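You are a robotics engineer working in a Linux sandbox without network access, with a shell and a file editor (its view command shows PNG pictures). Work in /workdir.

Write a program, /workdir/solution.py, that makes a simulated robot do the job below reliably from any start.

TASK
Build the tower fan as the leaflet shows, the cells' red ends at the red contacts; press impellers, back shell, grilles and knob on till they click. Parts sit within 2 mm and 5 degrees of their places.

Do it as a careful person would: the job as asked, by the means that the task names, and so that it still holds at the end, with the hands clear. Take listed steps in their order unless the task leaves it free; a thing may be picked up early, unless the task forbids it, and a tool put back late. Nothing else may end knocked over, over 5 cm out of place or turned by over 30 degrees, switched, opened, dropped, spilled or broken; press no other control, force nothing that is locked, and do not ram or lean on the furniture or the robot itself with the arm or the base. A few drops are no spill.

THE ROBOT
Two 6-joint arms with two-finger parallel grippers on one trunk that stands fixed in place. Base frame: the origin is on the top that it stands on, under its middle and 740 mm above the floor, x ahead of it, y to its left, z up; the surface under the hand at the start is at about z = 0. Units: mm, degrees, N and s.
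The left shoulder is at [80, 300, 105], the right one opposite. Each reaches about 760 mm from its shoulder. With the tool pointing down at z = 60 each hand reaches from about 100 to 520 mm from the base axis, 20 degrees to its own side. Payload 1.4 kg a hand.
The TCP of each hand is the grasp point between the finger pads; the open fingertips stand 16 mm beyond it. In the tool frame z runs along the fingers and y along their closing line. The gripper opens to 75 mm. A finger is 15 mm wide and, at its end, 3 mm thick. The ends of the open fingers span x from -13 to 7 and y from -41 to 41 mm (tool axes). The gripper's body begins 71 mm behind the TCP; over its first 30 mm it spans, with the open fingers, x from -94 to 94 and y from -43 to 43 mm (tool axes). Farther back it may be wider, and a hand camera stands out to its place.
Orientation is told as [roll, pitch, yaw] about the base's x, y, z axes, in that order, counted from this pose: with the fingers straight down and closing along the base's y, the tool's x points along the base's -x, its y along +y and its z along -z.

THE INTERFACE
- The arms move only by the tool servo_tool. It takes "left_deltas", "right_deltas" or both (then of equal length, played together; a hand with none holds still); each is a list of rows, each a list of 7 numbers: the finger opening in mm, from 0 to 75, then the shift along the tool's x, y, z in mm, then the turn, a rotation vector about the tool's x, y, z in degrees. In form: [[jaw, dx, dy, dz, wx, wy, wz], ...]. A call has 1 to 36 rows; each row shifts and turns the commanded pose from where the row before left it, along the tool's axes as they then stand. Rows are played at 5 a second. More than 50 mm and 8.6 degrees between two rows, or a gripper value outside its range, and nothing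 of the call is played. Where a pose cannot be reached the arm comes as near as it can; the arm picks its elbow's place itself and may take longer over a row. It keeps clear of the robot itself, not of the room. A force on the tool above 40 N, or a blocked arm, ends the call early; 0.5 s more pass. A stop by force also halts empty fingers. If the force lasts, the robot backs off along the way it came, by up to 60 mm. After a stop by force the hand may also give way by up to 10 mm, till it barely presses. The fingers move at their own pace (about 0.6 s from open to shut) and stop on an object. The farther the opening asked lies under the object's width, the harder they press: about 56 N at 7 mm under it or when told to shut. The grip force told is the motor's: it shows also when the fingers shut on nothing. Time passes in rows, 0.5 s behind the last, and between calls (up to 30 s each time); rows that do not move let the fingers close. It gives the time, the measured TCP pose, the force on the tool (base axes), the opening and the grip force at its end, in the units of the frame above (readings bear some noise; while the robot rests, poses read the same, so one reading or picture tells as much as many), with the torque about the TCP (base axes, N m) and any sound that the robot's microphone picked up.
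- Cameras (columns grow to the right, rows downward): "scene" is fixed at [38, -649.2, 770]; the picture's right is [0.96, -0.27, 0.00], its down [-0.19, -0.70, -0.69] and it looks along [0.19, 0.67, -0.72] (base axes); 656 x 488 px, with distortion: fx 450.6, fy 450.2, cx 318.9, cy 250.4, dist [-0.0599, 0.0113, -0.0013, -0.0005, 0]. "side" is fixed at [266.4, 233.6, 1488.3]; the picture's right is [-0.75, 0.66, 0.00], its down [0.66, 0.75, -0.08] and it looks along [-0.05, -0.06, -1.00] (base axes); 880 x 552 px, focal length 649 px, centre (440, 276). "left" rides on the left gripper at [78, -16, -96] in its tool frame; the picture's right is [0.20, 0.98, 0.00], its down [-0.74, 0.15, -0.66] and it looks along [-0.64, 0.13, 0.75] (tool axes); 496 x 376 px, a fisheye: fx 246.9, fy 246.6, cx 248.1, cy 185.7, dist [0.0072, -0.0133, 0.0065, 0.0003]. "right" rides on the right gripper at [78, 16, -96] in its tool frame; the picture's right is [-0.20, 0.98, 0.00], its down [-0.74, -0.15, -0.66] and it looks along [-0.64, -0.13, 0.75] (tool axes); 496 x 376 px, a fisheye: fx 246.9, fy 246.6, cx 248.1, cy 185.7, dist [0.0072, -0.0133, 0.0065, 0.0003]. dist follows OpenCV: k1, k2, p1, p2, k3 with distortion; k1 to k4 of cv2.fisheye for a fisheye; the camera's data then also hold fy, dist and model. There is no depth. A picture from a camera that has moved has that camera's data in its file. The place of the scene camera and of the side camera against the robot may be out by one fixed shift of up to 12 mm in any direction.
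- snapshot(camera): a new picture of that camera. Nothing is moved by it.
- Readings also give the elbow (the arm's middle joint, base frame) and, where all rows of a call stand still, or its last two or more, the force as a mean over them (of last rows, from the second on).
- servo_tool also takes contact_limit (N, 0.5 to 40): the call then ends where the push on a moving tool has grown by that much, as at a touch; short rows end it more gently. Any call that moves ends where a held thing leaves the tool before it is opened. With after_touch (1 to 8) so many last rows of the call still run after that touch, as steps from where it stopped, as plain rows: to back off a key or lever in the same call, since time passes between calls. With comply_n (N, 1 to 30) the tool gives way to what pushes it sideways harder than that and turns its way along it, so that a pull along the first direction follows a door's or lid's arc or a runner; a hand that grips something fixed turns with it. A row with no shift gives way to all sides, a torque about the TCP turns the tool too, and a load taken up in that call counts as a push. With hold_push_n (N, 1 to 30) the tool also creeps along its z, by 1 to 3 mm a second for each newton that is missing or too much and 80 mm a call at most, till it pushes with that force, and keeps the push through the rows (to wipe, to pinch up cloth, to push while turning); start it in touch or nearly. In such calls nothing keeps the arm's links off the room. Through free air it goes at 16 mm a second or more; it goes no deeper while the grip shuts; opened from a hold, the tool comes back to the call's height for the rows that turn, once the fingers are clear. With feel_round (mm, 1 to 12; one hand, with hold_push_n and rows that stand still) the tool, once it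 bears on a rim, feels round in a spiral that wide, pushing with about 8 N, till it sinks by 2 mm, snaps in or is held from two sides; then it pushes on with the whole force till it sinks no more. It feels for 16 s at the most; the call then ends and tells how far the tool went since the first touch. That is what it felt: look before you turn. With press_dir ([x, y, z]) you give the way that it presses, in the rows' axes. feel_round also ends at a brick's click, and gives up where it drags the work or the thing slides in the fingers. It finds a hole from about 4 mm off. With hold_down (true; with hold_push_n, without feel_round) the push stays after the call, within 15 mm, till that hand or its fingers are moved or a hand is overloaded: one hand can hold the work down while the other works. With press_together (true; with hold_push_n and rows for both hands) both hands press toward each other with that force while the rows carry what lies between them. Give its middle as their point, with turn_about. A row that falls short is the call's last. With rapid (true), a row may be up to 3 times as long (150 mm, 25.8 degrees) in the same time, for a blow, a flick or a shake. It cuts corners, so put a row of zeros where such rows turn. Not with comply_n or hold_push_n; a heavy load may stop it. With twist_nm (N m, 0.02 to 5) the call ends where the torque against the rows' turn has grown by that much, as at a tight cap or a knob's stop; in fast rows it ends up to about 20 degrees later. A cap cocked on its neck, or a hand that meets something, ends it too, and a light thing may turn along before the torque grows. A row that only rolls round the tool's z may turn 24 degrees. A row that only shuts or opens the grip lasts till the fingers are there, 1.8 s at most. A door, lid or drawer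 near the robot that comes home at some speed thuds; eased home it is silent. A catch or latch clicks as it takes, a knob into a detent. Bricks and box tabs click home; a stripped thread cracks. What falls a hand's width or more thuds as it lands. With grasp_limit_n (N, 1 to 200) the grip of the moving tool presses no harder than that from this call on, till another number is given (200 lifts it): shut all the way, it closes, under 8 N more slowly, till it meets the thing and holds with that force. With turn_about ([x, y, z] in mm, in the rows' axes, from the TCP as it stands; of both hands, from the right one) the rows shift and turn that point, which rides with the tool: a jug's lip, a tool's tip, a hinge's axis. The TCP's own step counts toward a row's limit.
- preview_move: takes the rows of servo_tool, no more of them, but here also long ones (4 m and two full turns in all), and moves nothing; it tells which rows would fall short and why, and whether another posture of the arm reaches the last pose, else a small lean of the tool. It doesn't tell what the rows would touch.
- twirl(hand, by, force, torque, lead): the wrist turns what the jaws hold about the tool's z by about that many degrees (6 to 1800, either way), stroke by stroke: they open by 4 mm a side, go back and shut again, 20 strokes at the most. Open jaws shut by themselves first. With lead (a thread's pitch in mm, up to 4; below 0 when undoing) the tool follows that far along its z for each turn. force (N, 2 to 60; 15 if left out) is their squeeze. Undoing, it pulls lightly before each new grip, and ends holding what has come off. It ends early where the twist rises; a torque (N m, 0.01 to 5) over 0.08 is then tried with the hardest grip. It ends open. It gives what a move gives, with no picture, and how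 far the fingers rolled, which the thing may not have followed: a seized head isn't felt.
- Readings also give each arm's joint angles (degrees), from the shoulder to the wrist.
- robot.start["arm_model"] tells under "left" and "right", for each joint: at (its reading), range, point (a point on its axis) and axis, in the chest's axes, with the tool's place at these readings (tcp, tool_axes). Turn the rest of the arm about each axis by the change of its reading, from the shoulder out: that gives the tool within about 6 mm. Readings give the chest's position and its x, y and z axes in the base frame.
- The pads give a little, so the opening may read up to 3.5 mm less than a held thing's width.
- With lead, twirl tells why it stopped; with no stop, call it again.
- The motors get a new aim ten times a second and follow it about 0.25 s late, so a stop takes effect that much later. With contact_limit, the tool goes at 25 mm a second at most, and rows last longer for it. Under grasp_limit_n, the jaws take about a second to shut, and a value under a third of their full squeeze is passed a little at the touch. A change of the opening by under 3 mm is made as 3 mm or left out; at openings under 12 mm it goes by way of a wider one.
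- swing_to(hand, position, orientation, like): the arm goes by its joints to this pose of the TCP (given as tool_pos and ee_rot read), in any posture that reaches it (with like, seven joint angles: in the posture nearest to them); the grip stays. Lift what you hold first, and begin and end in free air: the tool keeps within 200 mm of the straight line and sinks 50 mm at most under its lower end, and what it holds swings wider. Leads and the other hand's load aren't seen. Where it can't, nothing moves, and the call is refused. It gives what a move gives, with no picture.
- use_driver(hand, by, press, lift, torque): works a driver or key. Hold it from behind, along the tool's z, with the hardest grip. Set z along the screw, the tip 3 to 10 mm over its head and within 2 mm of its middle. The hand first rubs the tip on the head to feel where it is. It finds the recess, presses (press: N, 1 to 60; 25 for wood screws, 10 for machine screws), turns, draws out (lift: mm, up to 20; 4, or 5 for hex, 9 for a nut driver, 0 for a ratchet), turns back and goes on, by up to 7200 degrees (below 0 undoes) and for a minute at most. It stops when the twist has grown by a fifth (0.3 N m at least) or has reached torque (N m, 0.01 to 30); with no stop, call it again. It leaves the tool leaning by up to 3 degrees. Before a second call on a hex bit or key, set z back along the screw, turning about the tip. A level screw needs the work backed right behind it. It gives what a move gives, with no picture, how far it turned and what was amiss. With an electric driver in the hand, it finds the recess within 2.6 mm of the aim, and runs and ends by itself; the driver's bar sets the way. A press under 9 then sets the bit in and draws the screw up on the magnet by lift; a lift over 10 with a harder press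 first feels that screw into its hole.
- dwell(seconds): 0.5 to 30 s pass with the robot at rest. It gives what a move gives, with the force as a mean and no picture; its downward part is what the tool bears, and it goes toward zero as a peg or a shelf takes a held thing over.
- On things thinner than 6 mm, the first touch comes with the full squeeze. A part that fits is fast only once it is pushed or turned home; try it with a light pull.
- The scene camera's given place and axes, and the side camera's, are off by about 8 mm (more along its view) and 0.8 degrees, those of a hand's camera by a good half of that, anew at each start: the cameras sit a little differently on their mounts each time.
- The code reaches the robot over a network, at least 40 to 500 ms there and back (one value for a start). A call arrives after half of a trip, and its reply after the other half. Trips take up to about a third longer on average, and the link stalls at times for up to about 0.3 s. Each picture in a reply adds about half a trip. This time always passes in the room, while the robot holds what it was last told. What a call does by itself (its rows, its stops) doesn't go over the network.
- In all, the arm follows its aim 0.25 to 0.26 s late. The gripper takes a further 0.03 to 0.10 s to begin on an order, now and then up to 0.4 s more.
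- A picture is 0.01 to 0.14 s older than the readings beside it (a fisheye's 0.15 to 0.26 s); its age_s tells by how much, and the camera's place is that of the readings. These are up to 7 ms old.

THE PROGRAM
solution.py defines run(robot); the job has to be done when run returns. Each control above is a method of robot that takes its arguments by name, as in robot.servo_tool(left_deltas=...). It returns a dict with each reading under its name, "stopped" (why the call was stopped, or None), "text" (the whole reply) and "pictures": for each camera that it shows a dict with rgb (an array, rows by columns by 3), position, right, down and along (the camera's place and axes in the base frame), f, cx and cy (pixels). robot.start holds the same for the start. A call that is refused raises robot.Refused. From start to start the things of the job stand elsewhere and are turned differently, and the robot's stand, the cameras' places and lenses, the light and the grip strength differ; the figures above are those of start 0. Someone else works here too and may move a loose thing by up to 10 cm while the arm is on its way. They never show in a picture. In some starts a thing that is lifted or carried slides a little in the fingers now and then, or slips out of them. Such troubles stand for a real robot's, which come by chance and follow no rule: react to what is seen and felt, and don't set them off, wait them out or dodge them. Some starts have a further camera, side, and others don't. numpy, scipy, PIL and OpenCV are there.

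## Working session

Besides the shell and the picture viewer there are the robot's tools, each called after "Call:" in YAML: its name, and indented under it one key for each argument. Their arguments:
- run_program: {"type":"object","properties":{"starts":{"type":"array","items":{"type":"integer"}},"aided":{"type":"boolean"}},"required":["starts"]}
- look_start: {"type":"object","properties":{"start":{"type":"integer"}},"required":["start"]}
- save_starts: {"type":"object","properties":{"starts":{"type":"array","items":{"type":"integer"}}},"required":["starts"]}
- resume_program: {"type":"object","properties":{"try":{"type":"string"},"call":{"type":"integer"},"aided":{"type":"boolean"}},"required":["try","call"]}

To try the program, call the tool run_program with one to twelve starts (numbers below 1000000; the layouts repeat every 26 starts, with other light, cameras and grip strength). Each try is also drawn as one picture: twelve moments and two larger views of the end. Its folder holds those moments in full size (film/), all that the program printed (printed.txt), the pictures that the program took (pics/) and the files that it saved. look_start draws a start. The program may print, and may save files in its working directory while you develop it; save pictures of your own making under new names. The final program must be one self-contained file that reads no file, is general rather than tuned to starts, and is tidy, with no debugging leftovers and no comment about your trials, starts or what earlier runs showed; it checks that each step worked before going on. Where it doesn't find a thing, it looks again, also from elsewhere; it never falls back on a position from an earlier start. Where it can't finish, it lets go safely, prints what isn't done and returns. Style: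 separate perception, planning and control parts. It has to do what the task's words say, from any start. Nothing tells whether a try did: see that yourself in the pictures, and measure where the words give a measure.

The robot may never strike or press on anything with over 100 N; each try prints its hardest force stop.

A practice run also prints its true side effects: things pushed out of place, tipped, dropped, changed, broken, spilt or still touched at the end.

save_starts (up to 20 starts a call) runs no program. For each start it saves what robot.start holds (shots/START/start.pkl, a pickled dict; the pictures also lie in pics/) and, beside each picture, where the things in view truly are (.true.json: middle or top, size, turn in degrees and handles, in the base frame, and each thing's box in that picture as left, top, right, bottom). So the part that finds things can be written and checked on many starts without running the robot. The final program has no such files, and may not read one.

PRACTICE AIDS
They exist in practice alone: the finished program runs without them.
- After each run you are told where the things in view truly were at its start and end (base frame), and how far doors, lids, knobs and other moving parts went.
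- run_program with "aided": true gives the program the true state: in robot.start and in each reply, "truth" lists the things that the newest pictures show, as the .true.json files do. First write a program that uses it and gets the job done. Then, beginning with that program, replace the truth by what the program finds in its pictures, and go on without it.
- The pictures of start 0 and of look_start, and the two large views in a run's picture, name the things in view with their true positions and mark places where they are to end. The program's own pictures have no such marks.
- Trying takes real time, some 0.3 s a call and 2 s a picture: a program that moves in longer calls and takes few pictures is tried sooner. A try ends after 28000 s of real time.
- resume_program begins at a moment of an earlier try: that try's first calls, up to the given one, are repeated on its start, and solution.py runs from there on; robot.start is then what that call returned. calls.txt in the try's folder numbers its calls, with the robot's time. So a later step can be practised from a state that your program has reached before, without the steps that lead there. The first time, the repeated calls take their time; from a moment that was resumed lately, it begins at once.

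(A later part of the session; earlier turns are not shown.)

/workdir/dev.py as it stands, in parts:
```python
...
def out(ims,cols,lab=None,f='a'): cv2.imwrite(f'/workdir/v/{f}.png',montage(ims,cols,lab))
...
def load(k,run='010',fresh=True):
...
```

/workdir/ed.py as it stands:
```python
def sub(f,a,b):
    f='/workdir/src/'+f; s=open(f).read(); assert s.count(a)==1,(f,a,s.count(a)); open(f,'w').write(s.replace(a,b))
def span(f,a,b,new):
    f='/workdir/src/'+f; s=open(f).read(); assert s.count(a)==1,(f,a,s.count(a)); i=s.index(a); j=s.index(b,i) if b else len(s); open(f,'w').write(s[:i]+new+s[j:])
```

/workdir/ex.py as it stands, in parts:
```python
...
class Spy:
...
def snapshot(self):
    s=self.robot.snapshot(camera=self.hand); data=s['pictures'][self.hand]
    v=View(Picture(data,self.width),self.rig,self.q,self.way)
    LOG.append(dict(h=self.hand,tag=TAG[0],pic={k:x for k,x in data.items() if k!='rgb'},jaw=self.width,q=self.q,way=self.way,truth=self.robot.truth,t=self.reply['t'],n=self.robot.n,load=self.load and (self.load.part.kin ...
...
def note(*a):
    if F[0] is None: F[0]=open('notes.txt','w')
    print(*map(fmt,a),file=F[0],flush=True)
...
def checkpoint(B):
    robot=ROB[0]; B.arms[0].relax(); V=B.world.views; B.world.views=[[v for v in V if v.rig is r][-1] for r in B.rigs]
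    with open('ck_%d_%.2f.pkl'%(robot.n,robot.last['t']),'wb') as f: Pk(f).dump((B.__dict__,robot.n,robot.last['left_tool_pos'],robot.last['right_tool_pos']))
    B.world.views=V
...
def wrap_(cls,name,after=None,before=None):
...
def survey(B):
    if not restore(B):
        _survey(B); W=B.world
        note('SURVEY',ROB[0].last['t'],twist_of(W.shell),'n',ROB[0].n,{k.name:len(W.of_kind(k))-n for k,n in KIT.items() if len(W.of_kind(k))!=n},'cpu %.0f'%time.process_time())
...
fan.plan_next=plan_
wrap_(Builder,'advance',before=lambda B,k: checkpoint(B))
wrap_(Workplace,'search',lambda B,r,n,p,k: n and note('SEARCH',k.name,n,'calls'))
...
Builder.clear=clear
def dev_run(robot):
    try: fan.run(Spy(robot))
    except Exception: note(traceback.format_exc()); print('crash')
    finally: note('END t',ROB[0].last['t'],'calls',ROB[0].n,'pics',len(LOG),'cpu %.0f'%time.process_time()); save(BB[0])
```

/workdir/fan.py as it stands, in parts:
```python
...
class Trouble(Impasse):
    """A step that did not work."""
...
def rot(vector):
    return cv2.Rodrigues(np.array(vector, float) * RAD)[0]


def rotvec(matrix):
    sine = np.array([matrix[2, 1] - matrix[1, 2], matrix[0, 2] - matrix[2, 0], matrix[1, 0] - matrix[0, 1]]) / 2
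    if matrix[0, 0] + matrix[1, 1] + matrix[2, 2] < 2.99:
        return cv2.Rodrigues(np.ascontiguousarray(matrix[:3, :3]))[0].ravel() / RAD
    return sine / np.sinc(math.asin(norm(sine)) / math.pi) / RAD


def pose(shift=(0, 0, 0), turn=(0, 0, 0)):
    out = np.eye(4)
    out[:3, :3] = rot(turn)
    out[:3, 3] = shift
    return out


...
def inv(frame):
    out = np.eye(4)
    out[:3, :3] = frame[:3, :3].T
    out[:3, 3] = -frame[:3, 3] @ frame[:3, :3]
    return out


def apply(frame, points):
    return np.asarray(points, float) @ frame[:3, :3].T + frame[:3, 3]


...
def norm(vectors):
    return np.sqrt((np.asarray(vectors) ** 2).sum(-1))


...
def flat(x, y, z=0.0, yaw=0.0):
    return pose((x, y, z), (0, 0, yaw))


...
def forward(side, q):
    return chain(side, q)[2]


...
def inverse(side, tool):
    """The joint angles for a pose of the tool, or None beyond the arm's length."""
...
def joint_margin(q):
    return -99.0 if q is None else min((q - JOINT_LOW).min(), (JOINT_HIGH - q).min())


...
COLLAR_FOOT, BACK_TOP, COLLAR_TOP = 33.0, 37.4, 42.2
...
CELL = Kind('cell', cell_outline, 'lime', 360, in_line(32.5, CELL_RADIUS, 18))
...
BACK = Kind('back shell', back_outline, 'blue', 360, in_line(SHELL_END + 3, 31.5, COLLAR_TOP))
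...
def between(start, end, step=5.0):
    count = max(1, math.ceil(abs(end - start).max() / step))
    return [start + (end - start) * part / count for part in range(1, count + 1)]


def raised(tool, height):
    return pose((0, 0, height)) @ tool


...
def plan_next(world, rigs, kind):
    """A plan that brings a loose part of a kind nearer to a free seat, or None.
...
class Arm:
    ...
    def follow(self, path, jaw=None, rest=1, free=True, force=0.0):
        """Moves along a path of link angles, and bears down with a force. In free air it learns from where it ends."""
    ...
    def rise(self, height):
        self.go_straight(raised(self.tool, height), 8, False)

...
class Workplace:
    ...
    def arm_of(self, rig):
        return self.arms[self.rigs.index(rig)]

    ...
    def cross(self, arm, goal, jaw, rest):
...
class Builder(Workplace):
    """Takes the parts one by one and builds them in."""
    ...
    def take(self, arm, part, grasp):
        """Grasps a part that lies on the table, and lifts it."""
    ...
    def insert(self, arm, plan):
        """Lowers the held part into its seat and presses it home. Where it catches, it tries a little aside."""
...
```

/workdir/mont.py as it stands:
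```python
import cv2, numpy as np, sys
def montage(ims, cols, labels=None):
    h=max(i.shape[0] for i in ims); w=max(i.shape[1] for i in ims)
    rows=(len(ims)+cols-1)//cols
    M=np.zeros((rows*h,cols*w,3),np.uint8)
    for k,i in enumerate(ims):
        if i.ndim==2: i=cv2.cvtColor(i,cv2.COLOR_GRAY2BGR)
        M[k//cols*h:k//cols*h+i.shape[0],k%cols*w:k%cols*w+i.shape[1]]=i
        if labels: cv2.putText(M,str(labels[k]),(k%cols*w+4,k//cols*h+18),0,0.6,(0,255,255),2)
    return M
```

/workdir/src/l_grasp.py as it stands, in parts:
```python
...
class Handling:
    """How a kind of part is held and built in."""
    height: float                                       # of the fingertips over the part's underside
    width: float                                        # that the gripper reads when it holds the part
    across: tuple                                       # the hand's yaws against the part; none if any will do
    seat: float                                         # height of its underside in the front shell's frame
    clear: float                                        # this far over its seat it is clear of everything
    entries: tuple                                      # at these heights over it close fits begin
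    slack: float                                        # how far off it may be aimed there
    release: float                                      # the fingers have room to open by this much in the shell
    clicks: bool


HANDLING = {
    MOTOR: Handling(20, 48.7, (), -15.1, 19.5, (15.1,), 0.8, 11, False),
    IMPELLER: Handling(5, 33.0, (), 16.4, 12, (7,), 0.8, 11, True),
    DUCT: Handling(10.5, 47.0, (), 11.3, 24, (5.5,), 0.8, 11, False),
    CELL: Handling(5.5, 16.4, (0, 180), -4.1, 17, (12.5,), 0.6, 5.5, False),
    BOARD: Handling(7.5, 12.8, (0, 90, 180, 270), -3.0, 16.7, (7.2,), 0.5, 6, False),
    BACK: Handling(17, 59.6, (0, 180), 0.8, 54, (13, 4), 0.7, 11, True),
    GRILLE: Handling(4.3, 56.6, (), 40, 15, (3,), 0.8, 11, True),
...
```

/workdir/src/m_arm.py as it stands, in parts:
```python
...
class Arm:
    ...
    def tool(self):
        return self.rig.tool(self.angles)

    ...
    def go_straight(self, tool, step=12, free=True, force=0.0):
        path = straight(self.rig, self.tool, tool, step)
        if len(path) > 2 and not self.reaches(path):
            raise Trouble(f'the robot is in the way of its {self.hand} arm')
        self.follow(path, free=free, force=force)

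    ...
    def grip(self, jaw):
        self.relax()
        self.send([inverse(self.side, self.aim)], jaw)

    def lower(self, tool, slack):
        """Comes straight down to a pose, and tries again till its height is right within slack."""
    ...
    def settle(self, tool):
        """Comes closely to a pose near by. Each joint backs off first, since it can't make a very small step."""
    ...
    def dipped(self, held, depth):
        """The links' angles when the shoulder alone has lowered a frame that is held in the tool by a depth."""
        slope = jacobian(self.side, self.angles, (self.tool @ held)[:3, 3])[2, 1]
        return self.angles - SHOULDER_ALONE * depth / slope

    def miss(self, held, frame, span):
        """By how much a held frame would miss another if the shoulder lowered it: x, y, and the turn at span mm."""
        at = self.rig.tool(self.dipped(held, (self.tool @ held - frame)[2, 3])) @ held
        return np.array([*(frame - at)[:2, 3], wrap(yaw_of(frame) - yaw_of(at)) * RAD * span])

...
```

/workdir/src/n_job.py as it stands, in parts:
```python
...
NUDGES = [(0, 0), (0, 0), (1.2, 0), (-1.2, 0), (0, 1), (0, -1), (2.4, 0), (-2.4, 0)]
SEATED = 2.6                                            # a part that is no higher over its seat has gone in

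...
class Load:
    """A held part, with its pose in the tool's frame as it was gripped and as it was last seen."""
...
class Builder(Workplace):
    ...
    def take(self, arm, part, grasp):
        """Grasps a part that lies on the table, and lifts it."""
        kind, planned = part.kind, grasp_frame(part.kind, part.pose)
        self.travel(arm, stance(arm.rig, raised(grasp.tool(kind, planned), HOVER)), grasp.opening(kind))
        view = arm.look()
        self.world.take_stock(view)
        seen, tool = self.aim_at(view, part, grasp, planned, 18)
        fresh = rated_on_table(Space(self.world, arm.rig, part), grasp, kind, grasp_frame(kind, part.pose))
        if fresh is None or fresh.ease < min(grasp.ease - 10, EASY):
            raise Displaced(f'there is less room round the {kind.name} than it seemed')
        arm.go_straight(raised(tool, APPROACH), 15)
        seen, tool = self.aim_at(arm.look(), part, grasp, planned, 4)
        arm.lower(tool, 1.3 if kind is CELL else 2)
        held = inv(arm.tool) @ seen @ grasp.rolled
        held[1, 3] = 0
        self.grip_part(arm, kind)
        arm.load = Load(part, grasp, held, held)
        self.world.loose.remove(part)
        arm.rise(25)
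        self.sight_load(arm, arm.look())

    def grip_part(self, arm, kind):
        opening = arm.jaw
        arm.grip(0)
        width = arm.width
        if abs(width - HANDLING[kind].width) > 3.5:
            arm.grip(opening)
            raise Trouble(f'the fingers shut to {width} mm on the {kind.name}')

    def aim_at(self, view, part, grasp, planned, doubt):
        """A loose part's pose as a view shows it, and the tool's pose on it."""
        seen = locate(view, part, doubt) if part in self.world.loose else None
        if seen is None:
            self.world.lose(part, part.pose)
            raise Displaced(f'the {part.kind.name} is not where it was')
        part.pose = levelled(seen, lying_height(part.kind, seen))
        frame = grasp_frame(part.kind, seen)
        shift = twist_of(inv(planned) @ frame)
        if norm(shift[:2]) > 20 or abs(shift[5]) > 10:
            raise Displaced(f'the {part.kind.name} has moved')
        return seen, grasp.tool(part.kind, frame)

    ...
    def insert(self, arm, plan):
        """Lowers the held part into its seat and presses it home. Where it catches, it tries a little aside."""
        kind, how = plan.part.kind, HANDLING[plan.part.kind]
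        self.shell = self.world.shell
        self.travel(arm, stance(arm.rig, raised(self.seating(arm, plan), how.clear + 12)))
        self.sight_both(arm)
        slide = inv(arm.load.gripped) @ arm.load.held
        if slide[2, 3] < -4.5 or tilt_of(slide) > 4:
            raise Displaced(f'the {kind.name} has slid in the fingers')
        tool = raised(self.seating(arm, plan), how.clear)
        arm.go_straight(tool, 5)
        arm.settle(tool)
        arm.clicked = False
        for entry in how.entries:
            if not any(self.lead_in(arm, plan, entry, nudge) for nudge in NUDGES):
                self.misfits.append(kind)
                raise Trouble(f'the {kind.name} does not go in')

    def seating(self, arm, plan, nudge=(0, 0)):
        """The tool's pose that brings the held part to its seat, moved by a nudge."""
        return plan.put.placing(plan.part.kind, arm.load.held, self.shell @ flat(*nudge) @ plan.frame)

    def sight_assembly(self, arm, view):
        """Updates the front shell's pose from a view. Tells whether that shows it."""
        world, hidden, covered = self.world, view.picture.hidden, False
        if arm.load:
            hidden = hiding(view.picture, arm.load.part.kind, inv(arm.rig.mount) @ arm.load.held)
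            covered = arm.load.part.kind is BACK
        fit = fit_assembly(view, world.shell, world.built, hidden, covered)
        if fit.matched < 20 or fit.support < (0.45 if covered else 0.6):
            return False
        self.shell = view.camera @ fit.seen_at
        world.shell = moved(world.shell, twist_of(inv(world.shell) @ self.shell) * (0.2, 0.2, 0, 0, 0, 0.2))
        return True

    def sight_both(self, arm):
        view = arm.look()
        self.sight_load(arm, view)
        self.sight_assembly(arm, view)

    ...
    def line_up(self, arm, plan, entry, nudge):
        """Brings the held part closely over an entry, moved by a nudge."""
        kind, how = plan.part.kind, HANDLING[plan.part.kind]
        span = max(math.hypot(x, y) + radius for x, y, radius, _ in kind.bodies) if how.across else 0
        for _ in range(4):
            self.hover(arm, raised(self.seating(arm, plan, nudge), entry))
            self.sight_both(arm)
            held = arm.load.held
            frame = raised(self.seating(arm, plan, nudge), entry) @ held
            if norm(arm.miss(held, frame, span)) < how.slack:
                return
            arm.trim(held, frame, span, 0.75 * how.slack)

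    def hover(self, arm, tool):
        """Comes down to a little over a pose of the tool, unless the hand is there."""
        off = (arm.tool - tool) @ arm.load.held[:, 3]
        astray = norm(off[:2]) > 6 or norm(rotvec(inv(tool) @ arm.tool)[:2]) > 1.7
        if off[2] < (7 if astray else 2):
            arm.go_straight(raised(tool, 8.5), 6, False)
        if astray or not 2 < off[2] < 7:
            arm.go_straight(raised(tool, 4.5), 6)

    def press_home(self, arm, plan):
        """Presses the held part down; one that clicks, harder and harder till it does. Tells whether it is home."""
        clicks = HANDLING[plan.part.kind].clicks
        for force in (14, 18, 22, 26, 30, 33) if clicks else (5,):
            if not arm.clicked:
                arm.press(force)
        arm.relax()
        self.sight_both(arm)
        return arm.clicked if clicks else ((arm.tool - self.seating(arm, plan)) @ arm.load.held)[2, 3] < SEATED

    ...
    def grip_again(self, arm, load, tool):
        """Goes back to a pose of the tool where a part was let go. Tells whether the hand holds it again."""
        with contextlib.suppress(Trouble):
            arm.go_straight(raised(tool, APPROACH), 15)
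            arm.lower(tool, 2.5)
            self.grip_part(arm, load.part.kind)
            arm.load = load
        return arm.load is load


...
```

View /workdir/v/a.png

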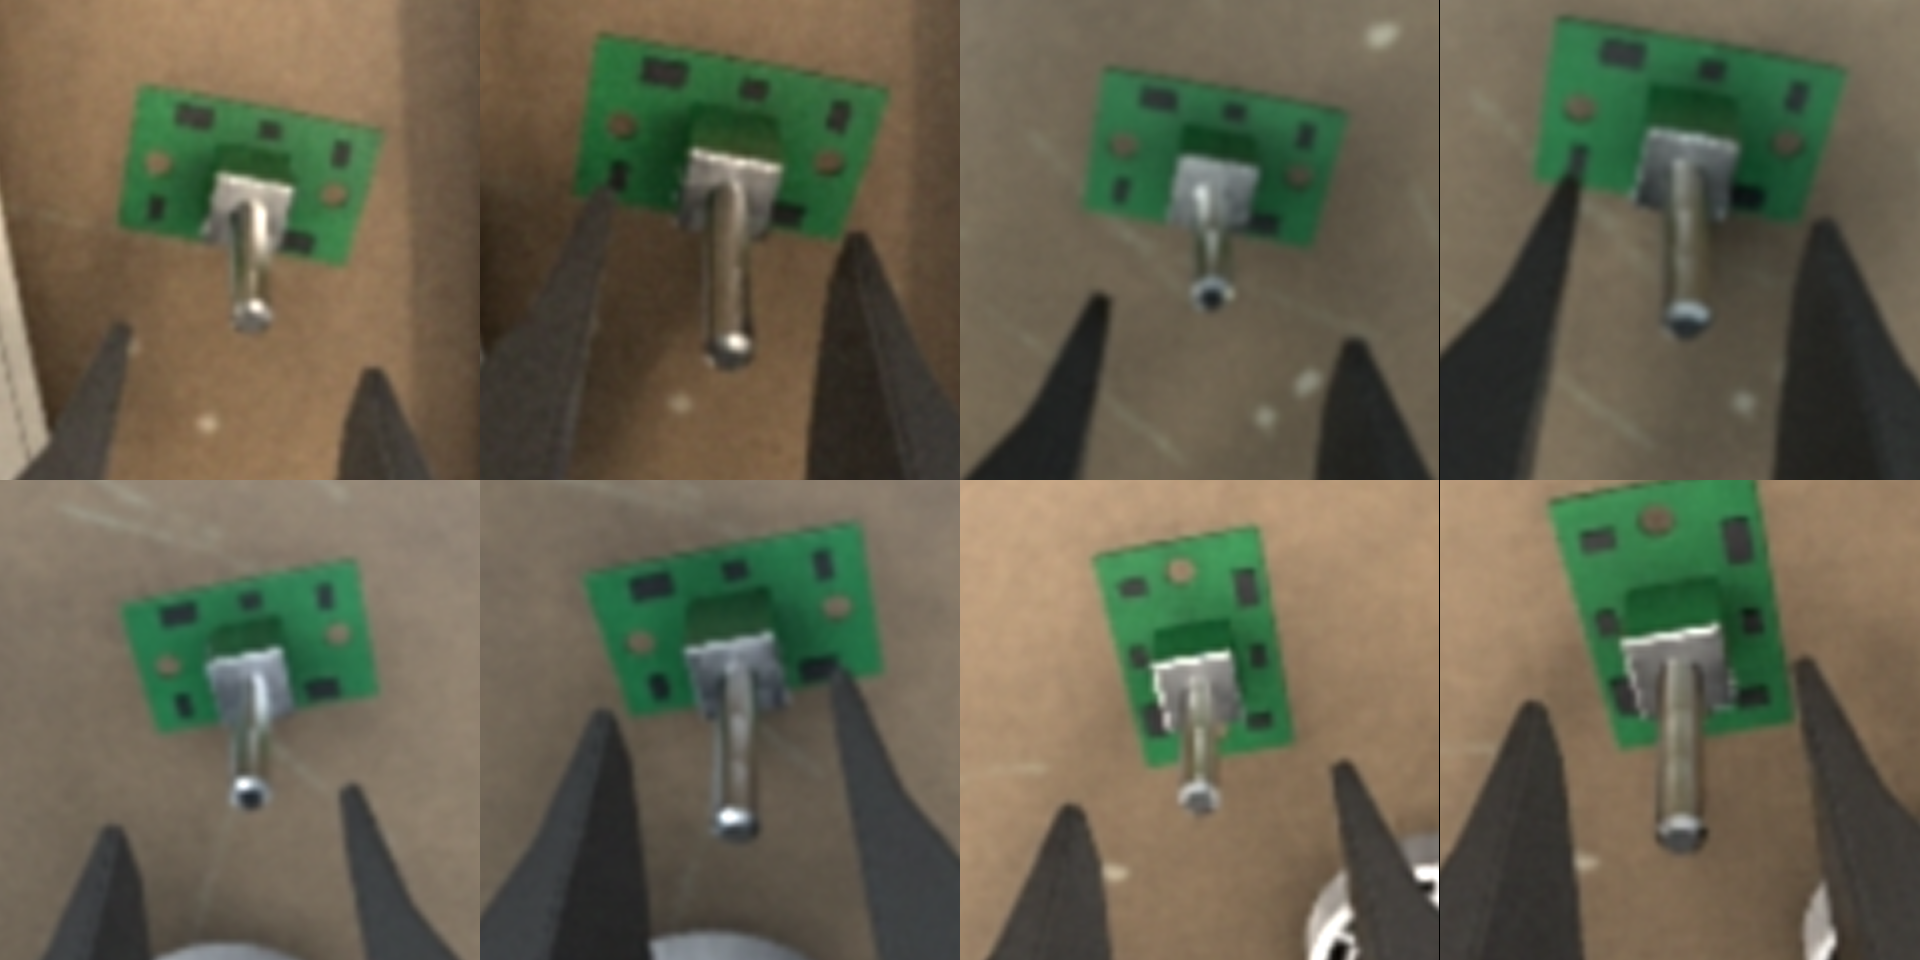

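```bash
cd /workdir && grep -H "^BACK" runs/019_start*/notes.txt | cut -c1-130; for k in 2 3 4 6 8 10; do echo $k $(ls runs/019_start$k/ | grep ck_ | sort -t_ -k2 -n | head -1); done; cat src/k_plan.py | head -120
```

```text
runs/019_start10/notes.txt:BACK SHELL L [402.5 160.6 0.0] -> seat [0.0 0.0] yaw 180 180 lean 0 roll 0 ease 19 ck 582 t 726
runs/019_start11/notes.txt:BACK SHELL R [385.1 -198.7 0.0] -> seat [0.0 0.0] yaw 180 180 lean 0 roll 0 ease 20 ck 635 t 983
runs/019_start12/notes.txt:BACK SHELL R [387.0 -95.2 0.0] -> seat [0.0 0.0] yaw 180 180 lean 0 roll 0 ease 20 ck 691 t 1034
runs/019_start18/notes.txt:BACK SHELL L [377.6 191.2 0.0] -> seat [0.0 0.0] yaw 0 0 lean 0 roll 0 ease 20 ck 621 t 814
runs/019_start2/notes.txt:BACK SHELL L [434.5 83.5 0.0] -> seat [0.0 0.0] yaw 0 0 lean 0 roll 0 ease 20 ck 570 t 830
runs/019_start2/notes.txt:BACK SHELL L [433.6 80.6 0.0] -> seat [0.0 0.0] yaw 0 0 lean 16 roll 0 ease 11 ck 791 t 1118
runs/019_start3/notes.txt:BACK SHELL L [394.1 112.3 0.0] -> seat [0.0 0.0] yaw 0 0 lean 0 roll 0 ease 20 ck 564 t 762
runs/019_start4/notes.txt:BACK SHELL L [377.4 18.4 0.0] -> seat [0.0 0.0] yaw 0 0 lean 0 roll 0 ease 19 ck 595 t 746
runs/019_start5/notes.txt:BACK SHELL L [383.7 125.5 0.0] -> seat [0.0 0.0] yaw 0 0 lean 0 roll 0 ease 20 ck 660 t 937
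runs/019_start6/notes.txt:BACK SHELL R [381.3 -154.6 0.0] -> seat [0.0 0.0] yaw 180 180 lean 0 roll 0 ease 20 ck 679 t 975
runs/019_start8/notes.txt:BACK SHELL R [384.0 -15.3 0.0] -> seat [0.0 0.0] yaw 180 180 lean 0 roll 0 ease 20 ck 634 t 861
2 ck_61_159.40.pkl
3 ck_64_156.70.pkl
4 ck_57_134.30.pkl
6 ck_56_138.90.pkl
8 ck_86_204.10.pkl
10 ck_60_138.40.pkl
# ============================================================== planning: motions

def between(start, end, step=5.0):
    count = max(1, math.ceil(abs(end - start).max() / step))
    return [start + (end - start) * part / count for part in range(1, count + 1)]


def raised(tool, height):
    return pose((0, 0, height)) @ tool


def foot_of(rig):
    return ARM_BASE[:2] * (1, rig.side)


def leaning(rig, tool, lean):
    """The pose with the fingers leaning away from the arm's base."""
    away = tool[:2, 3] - foot_of(rig)
    out = tool.copy()
    out[:3, :3] = rot(np.array([away[1], -away[0], 0]) / norm(away) * lean) @ tool[:3, :3]
    return out


def reach(rig, tool, margin=3.0):
    """Link angles for a pose of the tool, or None if they come too near the joints' ends."""
    angles = rig.solve(tool)
    return angles if angles is not None and joint_margin(angles - rig.offset) >= margin else None


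def stance(rig, tool, margin=3.0):
    """Link angles that bring the TCP to its place, with the tool leaning outward no more than it must."""
    for lean in range(0, 66, 2):
        angles = reach(rig, leaning(rig, tool, lean), margin)
        if angles is not None:
            return angles
    return None


def straight(rig, start, end, step):
    """Link angles along a straight way between two poses of the tool."""
    twist = twist_of(inv(start) @ end)
    count = max(1, math.ceil(norm(twist[:3]) / step))
    path = [stance(rig, moved(start, twist * part / count), 1.5) for part in range(1, count + 1)]
    if any(angles is None for angles in path):
        raise Trouble('a straight move is out of reach')
    return path


def lifted(rig, angles, height):
    """The angles with the shoulder turned back till the TCP is at least so high."""
    angles = angles.copy()
    for _ in range(3):
        tool = rig.tool(angles)
        if tool[2, 3] > height - 1:
            break
        angles[1] -= (height - tool[2, 3]) / max(norm(tool[:2, 3] - foot_of(rig)) - SHOULDER, 150) / RAD
    return angles


def balls(points, radius):
    """Rows (x, y, z, radius)."""
    points = np.array(points, float)
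    return np.hstack([points, np.broadcast_to(radius, len(points))[:, None]])


def carried(frame, rows):
    return balls(apply(frame, rows[:, :3]), rows[:, 3])


MAST = balls(np.linspace((0, 0, 80), (-164, 0, 547), 16), 27)


@functools.lru_cache(64)
def hand_balls(side, jaw):
    """Balls that fill a hand, in the tool's frame; without the fingers if jaw is None."""
    rows = [balls([(x, y, z) for x in (-96, -46, 4) for y in (-42, 0, 42) for z in (-71, -125)], 0),
            balls([(85, -17 * side, -106), (-44, 0, -140)], (19, 33))]
    if jaw is not None:
        front = np.array([[5, 2, 17], [7, 4.3, 0], [7, 6.5, -14], [7, 15, -35], [7, 24, -58]])
        back = np.array([[-8, 1, 16], [-22, 2, 0], [-40, 5, -14], [-70, 14, -34], [-96, 22, -50]])
        corners = np.vstack([front, back, (front + back) / 2, back[3:] * (1, 0, 1)])
        rows += [balls(finger(corners, jaw, way), 0) for way in (-1, 1)]
    return np.vstack(rows)


def load_balls(kind, held):
    """Points round the underside of a held part, in the tool's frame."""
    rims = np.vstack([ring(radius, 0, 1.05 * radius, ANY, x, y)[:, :3] for x, y, radius, _ in kind.bodies])
    return balls(apply(held, rims), 0)


def link_balls(side, q):
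    """Balls that fill the upper arm, those that fill the rest up to the wrist, and the tool's pose."""
    (_, shoulder, elbow, knuckle, wrist, _), axes, tool = chain(side, q)
    crest = elbow + 0.24 * (knuckle - elbow) @ rot(76 * axes[1])
    return (balls(np.linspace(shoulder, elbow, 6), (53, 45, 45, 45, 45, 50)),
            balls([*np.linspace(crest, knuckle, 5), wrist, wrist + 62 * side * axes[4]], (42, 36, 36, 36, 42, 35, 40)), tool)


def gap_to_posts(rows, posts):
    aside = norm(rows[:, None, :2] - posts[:, :2]) - posts[:, 2]
    return (corner_distance(aside, rows[:, 2:3] - posts[:, 3]) - rows[:, 3:]).min(initial=99)


def gap_to_balls(rows, others):
    return (norm(rows[:, None, :3] - others[:, :3]) - rows[:, 3:] - others[:, 3]).min()


FOLDED = np.array([-12.0, 112, 80])                     # shoulder, elbow and wrist with the hand drawn in
TRAVEL_HEIGHT = 58.0                                    # over the tallest loose part


def parking(world, side):
    """Joint readings with the arm folded, and swung outward as far as there is room, and the balls that fill it."""
    for swing in range(-60, 1, 10):
        q = np.array([swing, *FOLDED, 90, 0])
        *links, tool = link_balls(side, q)
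        rows = np.vstack([*links, carried(tool, hand_balls(side, 75))])
        if (world.headroom(rows[:, :3]) - rows[:, 3]).min() > 40:
            break
```

```bash
cd /workdir && export OMP_NUM_THREADS=1 && cat > t1.py <<'E'
from dev import *
rng=np.random.default_rng(0); C=np.array([38,-649.2,770]); A=np.array([.19,.67,-.72]); best=[]
for i in range(60000):
    q=rng.uniform([-30,-30,40,-85,5,-110],[70,50,140,85,175,110]); T=forward(-1,q)
    p=apply(T,(0,0,0)); b=apply(T,(0,-0,30)); d=C-p; 
    if p[2]<330 or (-d/norm(d))@A<.93: continue
    best.append((norm(d)-600*T[:3,2]@d/norm(d),q,p,T[:3,2]@d/norm(d),norm(d)))
best.sort(key=lambda b:b[0])
for b in best[:5]: print(b[1].round(0),b[2].round(0),round(b[3],2),round(b[4]))
E
python3 t1.py
```

```text
[ 65. -28.  47. -80. 118. -62.] [  58. -571.  706.] 0.93 103
[ 23. -28.  51. -52. 157. -85.] [  27. -500.  674.] 0.97 178
[  -7.  -11.   43.  -38.  163. -109.] [  66. -473.  686.] 0.99 197
[ -19.  -14.   46.   -2.  162. -108.] [  61. -481.  683.] 0.98 191
[-28. -21.  88. -67. 158.  84.] [ 107. -481.  681.] 0.99 203
```

```bash
cd /workdir && export OMP_NUM_THREADS=1 && cat > t1.py <<'E'
from dev import *
rng=np.random.default_rng(0); C=np.array([38,-649.2,770]); A=np.array([.19,.67,-.72]); best=[]
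for i in range(150000):
    q=rng.uniform([-20,-30,45,-80,95,-105],[40,40,140,60,170,105]); T=forward(-1,q)
    p=T[:3,3]; d=C-p; 
    if not 270<norm(d)<330 or (-d/norm(d))@A<.98 or abs(T[:3,0]@[.96,-.27,0])<.8: continue
    best.append((-T[:3,2]@d/norm(d),q,p,T[:3,2]@d/norm(d),norm(d),T[:3,0]))
best.sort(key=lambda b:b[0])
for b in best[:3]+best[len(best)//3::len(best)//6]: print(b[1].round(0),b[2].round(0),round(b[3],2),round(b[4]),b[5])
E
python3 t1.py
```

```text
Traceback (most recent call last):
  File "/workdir/t1.py", line 9, in <module>
    for b in best[:3]+best[len(best)//3::len(best)//6]: print(b[1].round(0),b[2].round(0),round(b[3],2),round(b[4]),b[5])
                      ~~~~^^^^^^^^^^^^^^^^^^^^^^^^^^^^
ValueError: slice step cannot be zero
```

```bash
cd /workdir && export OMP_NUM_THREADS=1 && cat > t1.py <<'E'
from dev import *
C=np.array([38,-649.2,770]); A=np.array([.19,.67,-.72]); R=np.array([.96,-.27,0]); Dn=np.cross(A,R)
for dist in (280,330):
  for tilt in (0,25,45):
    for s in (1,-1):
        T=np.eye(4); z=rot(R*tilt)@-A; z=z if tilt==0 or z[2]<.72 else rot(-R*tilt)@-A; x=s*R-z*(s*R@z); x/=norm(x); z/=norm(z); T[:3,:3]=np.array([x,np.cross(z,x),z]).T; T[:3,3]=C+A*dist
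        q=inverse(-1,T); print(dist,tilt,s,None if q is None else q.round(0),round(joint_margin(q)))
E
python3 t1.py
```

```text
280 0 1 [-62. -59. 127. -34. 119.  56.] 29
280 0 -1 [ -31.  -37.  127.  -76.  132. -160.] -42
280 25 1 [ -0. -38. 109. 254. 154. -37.] -166
280 25 -1 [-12. -27. 109. 268. 159. 169.] -180
280 45 1 [ 17. -14.  65. 221. 147. -88.] -133
280 45 -1 [ -7.   1.  55. 221. 171.  97.] -133
330 0 1 [ -9. -56. 140. 270. 134.  -9.] -182
330 0 -1 [-14. -35. 135. 259. 134. 178.] -171
330 25 1 [ 39. -29. 108. 216. 122. -76.] -128
330 25 -1 [  4. -20. 109. 229. 151. 135.] -141
330 45 1 [ 45. -16.  78. 209. 119. -89.] -121
330 45 -1 [  9.  -3.  68. 207. 155.  92.] -119
```

```bash
cd /workdir && cat > solution.py <<'E'
import sys
sys.path.insert(0,"/workdir")
from ex import *
import ex
def run(robot):
    r=Spy(robot); B=Builder(r); B.survey()
    plan=plan_next(B.world,B.rigs,BACK); arm=B.arm_of(plan.take.rig)
    B.take(arm,plan.part,plan.take)
    arm.rise(120)
    for q in ([-10,0,60,40,110,-60],[-19,-14,46,-2,162,-108],[-19,-4,50,-12,162,-108],[-19,-4,50,-12,162,-60],[-19,0,60,-22,162,-30],[-19,0,60,-22,162,30],[-28,-15,88,-67,158,84]):
        try: arm.follow(between(arm.angles,np.array(q,float),3),rest=2,free=False)
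        except Trouble as t: print(t)
        robot.snapshot(camera='scene')
E
```

```text
(no output)
```

Call:
resume_program:
  try: "019_start6"
  call: 56
  aided: true

```text
start 6: the program ran to its end; ended at 188 s after 29 calls; force stops 0; side effects: tw back is still touched; picture: runs/020_start6/film.png
truly, at the start (base frame, mm): tower fan motor middle [333.0, 62.0, 20.0], turned 174.0 degrees; air duct middle [116.0, -451.0, 13.0], turned -26.0 degrees; tower fan motor middle [307.0, 214.0, 20.0], turned -40.0 degrees; air duct middle [159.0, -162.0, 13.0], turned -143.0 degrees; tower fan motor middle [486.0, 211.0, 20.0], turned -95.0 degrees; air duct middle [170.0, -268.0, 13.0], turned 110.0 degrees; red-tipped cell middle [453.0, 117.0, 9.0], turned 17.0 degrees; red-tipped cell middle [561.0, 87.0, 9.0], turned 64.0 degrees; control board middle [334.0, -554.0, 26.0], turned -149.0 degrees; impeller middle [204.0, 49.0, 7.0], turned 106.0 degrees; impeller middle [169.0, 110.0, 7.0], turned 80.0 degrees; impeller middle [44.0, 152.0, 7.0], turned -144.0 degrees; tower fan back shell middle [381.0, -154.0, 21.0], turned -93.0 degrees; speed knob middle [450.0, -112.0, 8.0], turned 109.0 degrees; inlet grille middle [528.0, -480.0, 6.0], turned -106.0 degrees; inlet grille middle [455.0, -385.0, 6.0], turned 23.0 degrees
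truly, at the end (base frame, mm): tower fan motor middle [333.0, 62.0, 20.0], turned 174.0 degrees; air duct middle [116.0, -451.0, 13.0], turned -26.0 degrees; tower fan motor middle [307.0, 214.0, 20.0], turned -40.0 degrees; air duct middle [159.0, -162.0, 13.0], turned -143.0 degrees; tower fan motor middle [486.0, 211.0, 20.0], turned -95.0 degrees; air duct middle [170.0, -268.0, 13.0], turned 110.0 degrees; red-tipped cell middle [453.0, 117.0, 9.0], turned 17.0 degrees; red-tipped cell middle [561.0, 87.0, 9.0], turned 64.0 degrees; control board middle [334.0, -554.0, 26.0], turned -149.0 degrees; impeller middle [204.0, 49.0, 7.0], turned 106.0 degrees; impeller middle [169.0, 110.0, 7.0], turned 80.0 degrees; impeller middle [44.0, 152.0, 7.0], turned -144.0 degrees; tower fan back shell middle [149.0, -526.0, 668.0], turned 35.0 degrees; speed knob middle [450.0, -112.0, 8.0], turned 109.0 degrees; inlet grille middle [528.0, -480.0, 6.0], turned -106.0 degrees; inlet grille middle [455.0, -385.0, 6.0], turned 23.0 degrees
```

```bash
cd /workdir && ls runs/020_start6/pics/ | grep scene; cat > t1.py <<'E'
from dev import *
fs=sorted(glob.glob('runs/020_start6/pics/*scene.png'))[-6:]
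out([np.clip(cv2.imread(f)*1.5,0,255).astype(np.uint8) for f in fs],3)
E
python3 t1.py
```

```text
090_scene.json
090_scene.png
092_scene.json
092_scene.png
094_scene.json
094_scene.png
096_scene.json
096_scene.png
098_scene.json
098_scene.png
100_scene.json
100_scene.png
102_scene.json
102_scene.png
```

View /workdir/v/a.png

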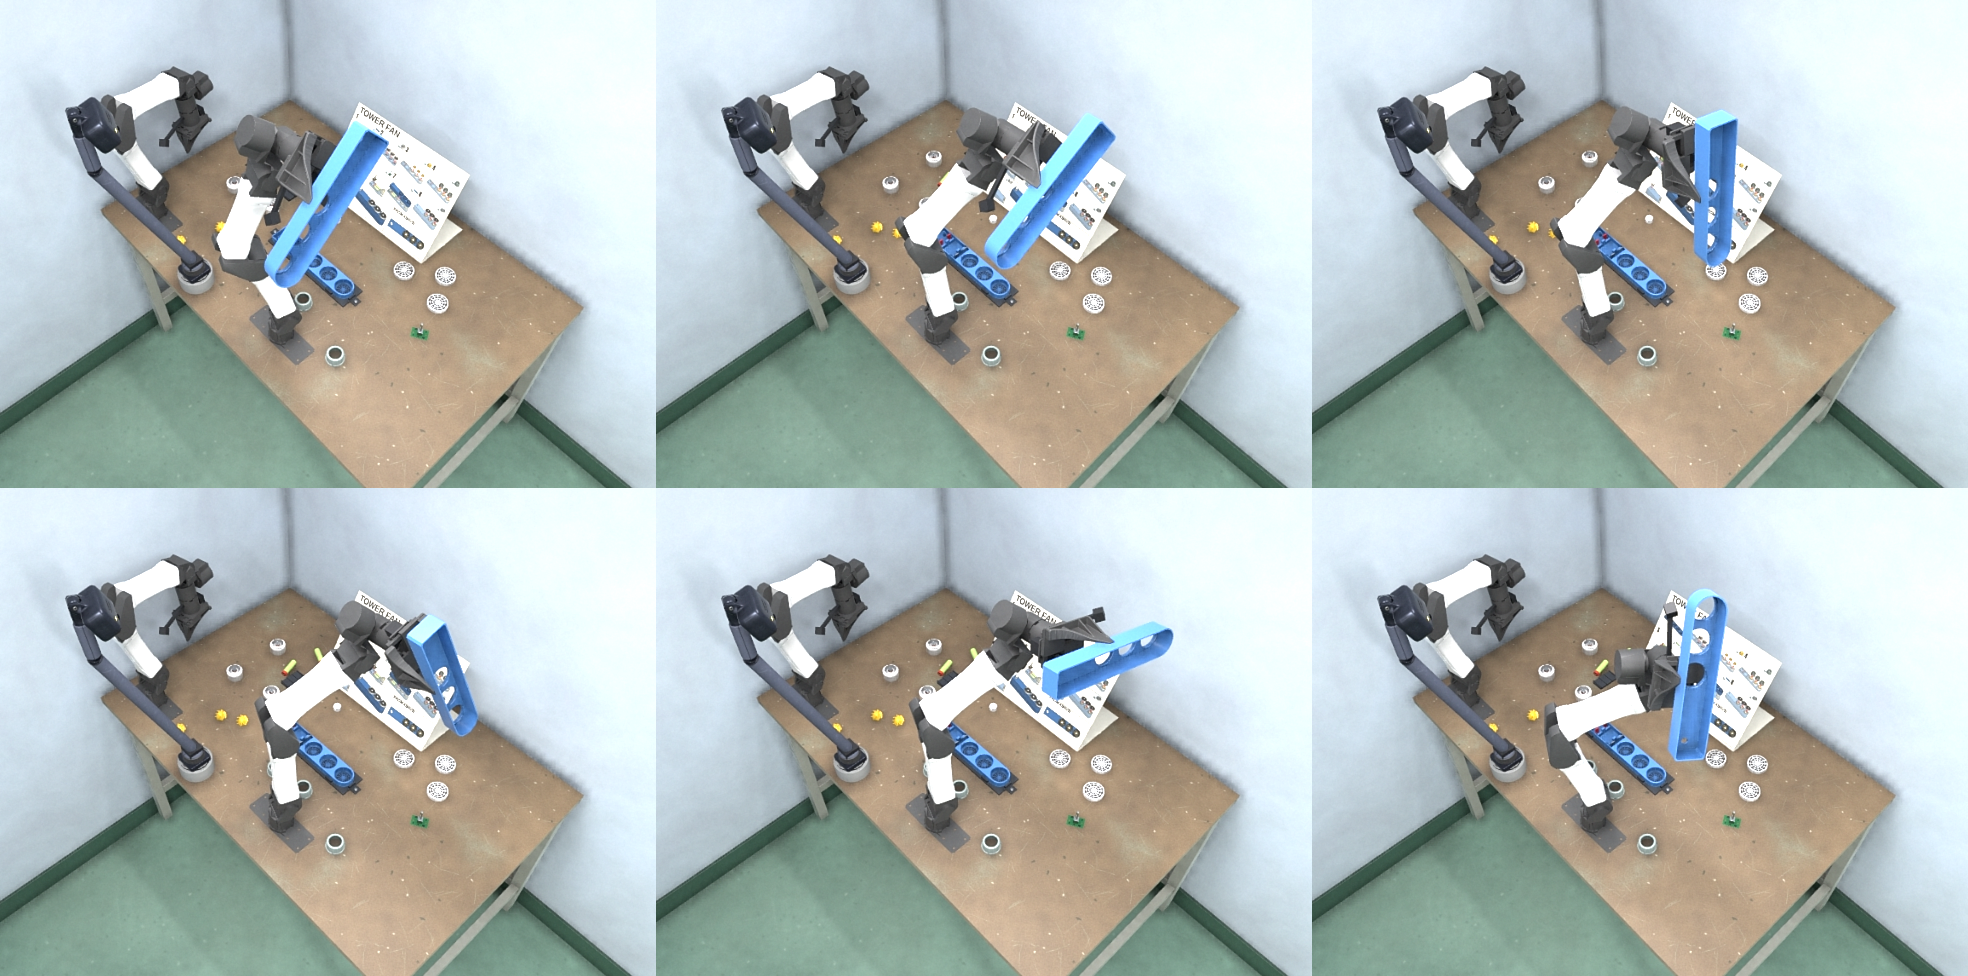

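```bash
cd /workdir && cat > t1.py <<'E'
from dev import *
fs=sorted(glob.glob('runs/020_start6/pics/*scene.png'))[-6:]
ims=[]
for i,(x,y) in ((0,(355,170)),(1,(425,155)),(2,(405,155)),(5,(382,225))):
    im=cv2.imread(fs[i])[y-55:y+55,x-40:x+40].astype(float); g=im[...,0]; lo,hi=np.percentile(g,3),np.percentile(g,97)
    ims.append(cv2.resize(np.clip((im-lo*.8)/(hi-lo*.8)*255,0,255).astype(np.uint8),None,fx=6,fy=6,interpolation=cv2.INTER_CUBIC))
out(ims,4)
E
python3 t1.py
```

```text
(no output)
```

View /workdir/v/a.png

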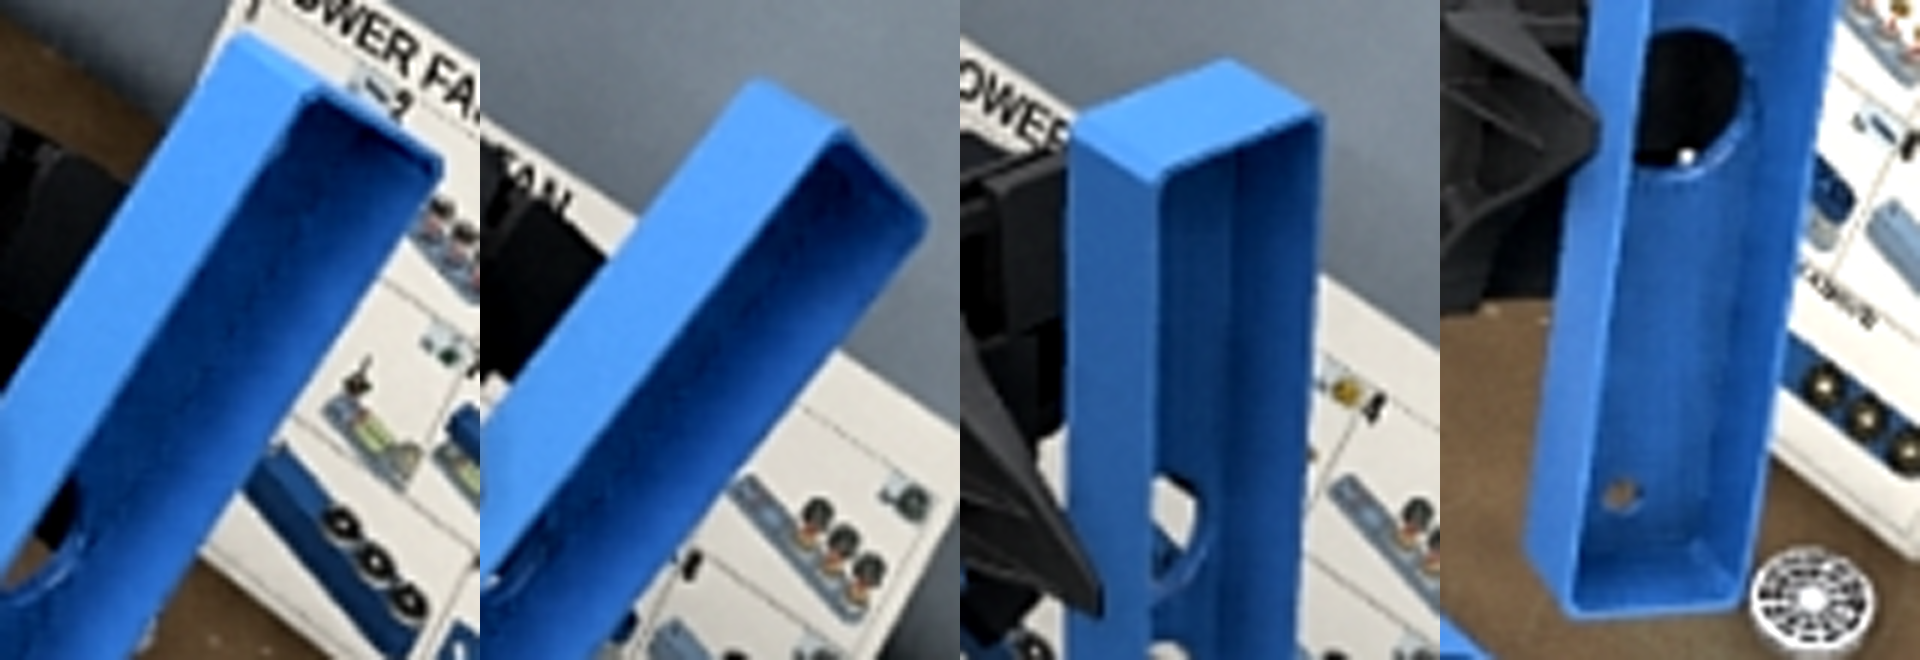

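```bash
cd /workdir && cp -r src src_bak_019 && cp sol_dev.py solution.py
cat > t1.py <<'E'
from ed import *
sub('l_grasp.py',"""    clicks: bool

""","""    clicks: bool
    mouth: float = 0.0                                  # height of those fits over its underside

""")
sub('l_grasp.py',"54, (13, 4), 0.7, 11, True)","54, (13, 5), 0.6, 11, True, COLLAR_FOOT)")
sub('m_arm.py',"""    def miss(self, held, frame, span):""","""    def poised(self, held, tool, height):
        \"\"\"The pose near by from which the shoulder alone lowers a held frame by a height to a pose of the tool.\"\"\"
        return self.rig.tool(self.dipped(held, -height)) @ inv(self.tool) @ tool

    def miss(self, held, frame, span):""")
span('n_job.py',"        tool = raised(self.seating(arm, plan), how.clear)\n","        arm.clicked = False","""        tool = raised(self.over_entry(arm, plan, how.entries[0]), how.clear - how.entries[0] - POISE)
        arm.go_straight(tool, 5)
        arm.settle(tool)
""")
sub('n_job.py',"""    def sight_assembly(self, arm, view):""","""    def over_entry(self, arm, plan, entry, nudge=(0, 0)):
        \"\"\"The tool's pose a little over an entry, so tilted that the shoulder brings the part level to its last one.\"\"\"
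        last = HANDLING[plan.part.kind].entries[-1]
        return arm.poised(arm.load.held, raised(self.seating(arm, plan, nudge), last), entry - last + POISE)

    def sight_assembly(self, arm, view):""")
sub('n_job.py',"""            self.hover(arm, raised(self.seating(arm, plan, nudge), entry))
            self.sight_both(arm)
            held = arm.load.held
""","""            self.hover(arm, self.over_entry(arm, plan, entry, nudge))
            self.sight_both(arm)
            held = arm.load.held @ flat(0, 0, how.mouth)
""")
span('n_job.py',"    def hover(self, arm, tool):","    def press_home","""    def hover(self, arm, tool):
        \"\"\"Comes down to a pose of the tool, unless the hand is near it.\"\"\"
        off = (arm.tool - tool) @ arm.load.held[:, 3]
        astray = norm(off[:2]) > 6 or norm(rotvec(inv(tool) @ arm.tool)[:2]) > 1.5
        if off[2] < (2.5 if astray else -2.5):
            arm.go_straight(raised(tool, 4), 6, False)
        if astray or abs(off[2]) > 2.5:
            arm.go_straight(tool, 6)

""")
sub('n_job.py',"SEATED = 2.6 ","POISE = 4.5                                             # a part is lined up this far over an entry\nSEATED = 2.6 ")
span('n_job.py',"        arm.lower(tool, 1.3 if kind is CELL else 2)","        arm.load = Load(","""        for lift in CRADLE_LIFTS if part.pose[2, 3] > 0 else (0,):
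            arm.lower(raised(tool, lift), 1.1 if kind is CELL else 2)
            held = inv(arm.tool) @ seen @ grasp.rolled
            held[1, 3] = 0
            if self.grips(arm, kind):
                break
            arm.rise(10)
        else:
            raise Trouble(f'the fingers do not shut on the {kind.name}')
""")
span('n_job.py',"    def grip_part(self, arm, kind):","    def aim_at","""    def grips(self, arm, kind):
        \"\"\"Shuts the fingers, and tells whether they hold a part of a kind. If not, opens them again.\"\"\"
        opening = arm.jaw
        arm.grip(0)
        holding = abs(arm.width - HANDLING[kind].width) < 3.5
        if not holding:
            arm.grip(opening)
        return holding

""")
sub('n_job.py',"""            self.grip_part(arm, load.part.kind)
            arm.load = load
""","""            if self.grips(arm, load.part.kind):
                arm.load = load
""")
sub('n_job.py',"POISE = 4.5 ","CRADLE_LIFTS = (2.0, 3.3)                               # a cell in its cradle is taken higher, over the slot's walls\nPOISE = 4.5 ")
E
python3 t1.py && ./build.sh && python3 - <<'E'
s=open('/workdir/ex.py').read()
s=s.replace("def dev_run(robot):","wrap_(Builder,'grips',lambda B,r,n,p,a,k: r or note('PRINT no grip',k.name,[c['reply'].get(a.hand+'_grip_width') for c in CALLS[-3:]]))\ndef dev_run(robot):")
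s=s.replace("wrap_(Builder,'advance',before=lambda B,k: checkpoint(B))","""STOPAT=[None]
def _adv(B,k):
    if STOPAT[0] and k.name in STOPAT[0]: raise SystemError('cutoff')
    checkpoint(B)
wrap_(Builder,'advance',before=_adv)""")
open('/workdir/ex.py','w').write(s)
E
cat > solution.py <<'E'
import sys
sys.path.insert(0,"/workdir")
from ex import dev_run as run
import ex
ex.STOPAT[0]=('grille',)
E
python3 -c "import solution"
```

```text
(no output)
```

Call:
resume_program:
  try: "019_start2"
  call: 570
  aided: true

```text
start 2: the program ran to its end; ended at 922 s after 70 calls; force stops 0; side effects: none; picture: runs/021_start2/film.png
truly, at the start (base frame, mm): tower fan motor middle [174.0, 50.0, 20.0], turned -50.0 degrees; air duct middle [304.0, -420.0, 13.0], turned 173.0 degrees; tower fan motor middle [149.0, 631.0, 20.0], turned 79.0 degrees; air duct middle [201.0, -216.0, 13.0], turned -153.0 degrees; tower fan motor middle [410.0, 333.0, 20.0], turned 58.0 degrees; air duct middle [150.0, -104.0, 13.0], turned 72.0 degrees; red-tipped cell middle [329.0, 352.0, 9.0], turned 118.0 degrees; red-tipped cell middle [409.0, 479.0, 9.0], turned 92.0 degrees; control board middle [134.0, -25.0, 26.0], turned 114.0 degrees; impeller middle [154.0, 227.0, 7.0], turned -84.0 degrees; impeller middle [618.0, 383.0, 7.0], turned 93.0 degrees; impeller middle [238.0, 436.0, 7.0], turned 39.0 degrees; tower fan back shell middle [434.0, 83.0, 21.0], turned -91.0 degrees; speed knob middle [508.0, -176.0, 8.0], turned -63.0 degrees; inlet grille middle [424.0, -206.0, 6.0], turned -173.0 degrees; inlet grille middle [334.0, -134.0, 6.0], turned 85.0 degrees
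truly, at the end (base frame, mm): tower fan motor middle [281.0, -15.0, 29.0], turned -80.0 degrees; air duct middle [281.0, 47.0, 50.0], turned -80.0 degrees; tower fan motor middle [280.0, 109.0, 29.0], turned 20.0 degrees; air duct middle [281.0, -15.0, 50.0], turned -61.0 degrees; tower fan motor middle [281.0, 47.0, 29.0], turned -30.0 degrees; air duct middle [281.0, 109.0, 50.0], turned 61.0 degrees; red-tipped cell middle [264.0, 182.0, 30.0], turned -90.0 degrees; red-tipped cell middle [295.0, 182.0, 30.0], turned -90.0 degrees; control board middle [280.0, 240.0, 48.0], turned 90.0 degrees; impeller middle [281.0, 47.0, 49.0], turned -172.0 degrees; impeller middle [280.0, 109.0, 49.0], turned -11.0 degrees; impeller middle [281.0, -15.0, 49.0], turned -97.0 degrees; tower fan back shell middle [280.0, 109.0, 47.0], turned -90.0 degrees; speed knob middle [508.0, -176.0, 8.0], turned -63.0 degrees; inlet grille middle [424.0, -206.0, 6.0], turned -173.0 degrees; inlet grille middle [334.0, -134.0, 6.0], turned 85.0 degrees
crash
```

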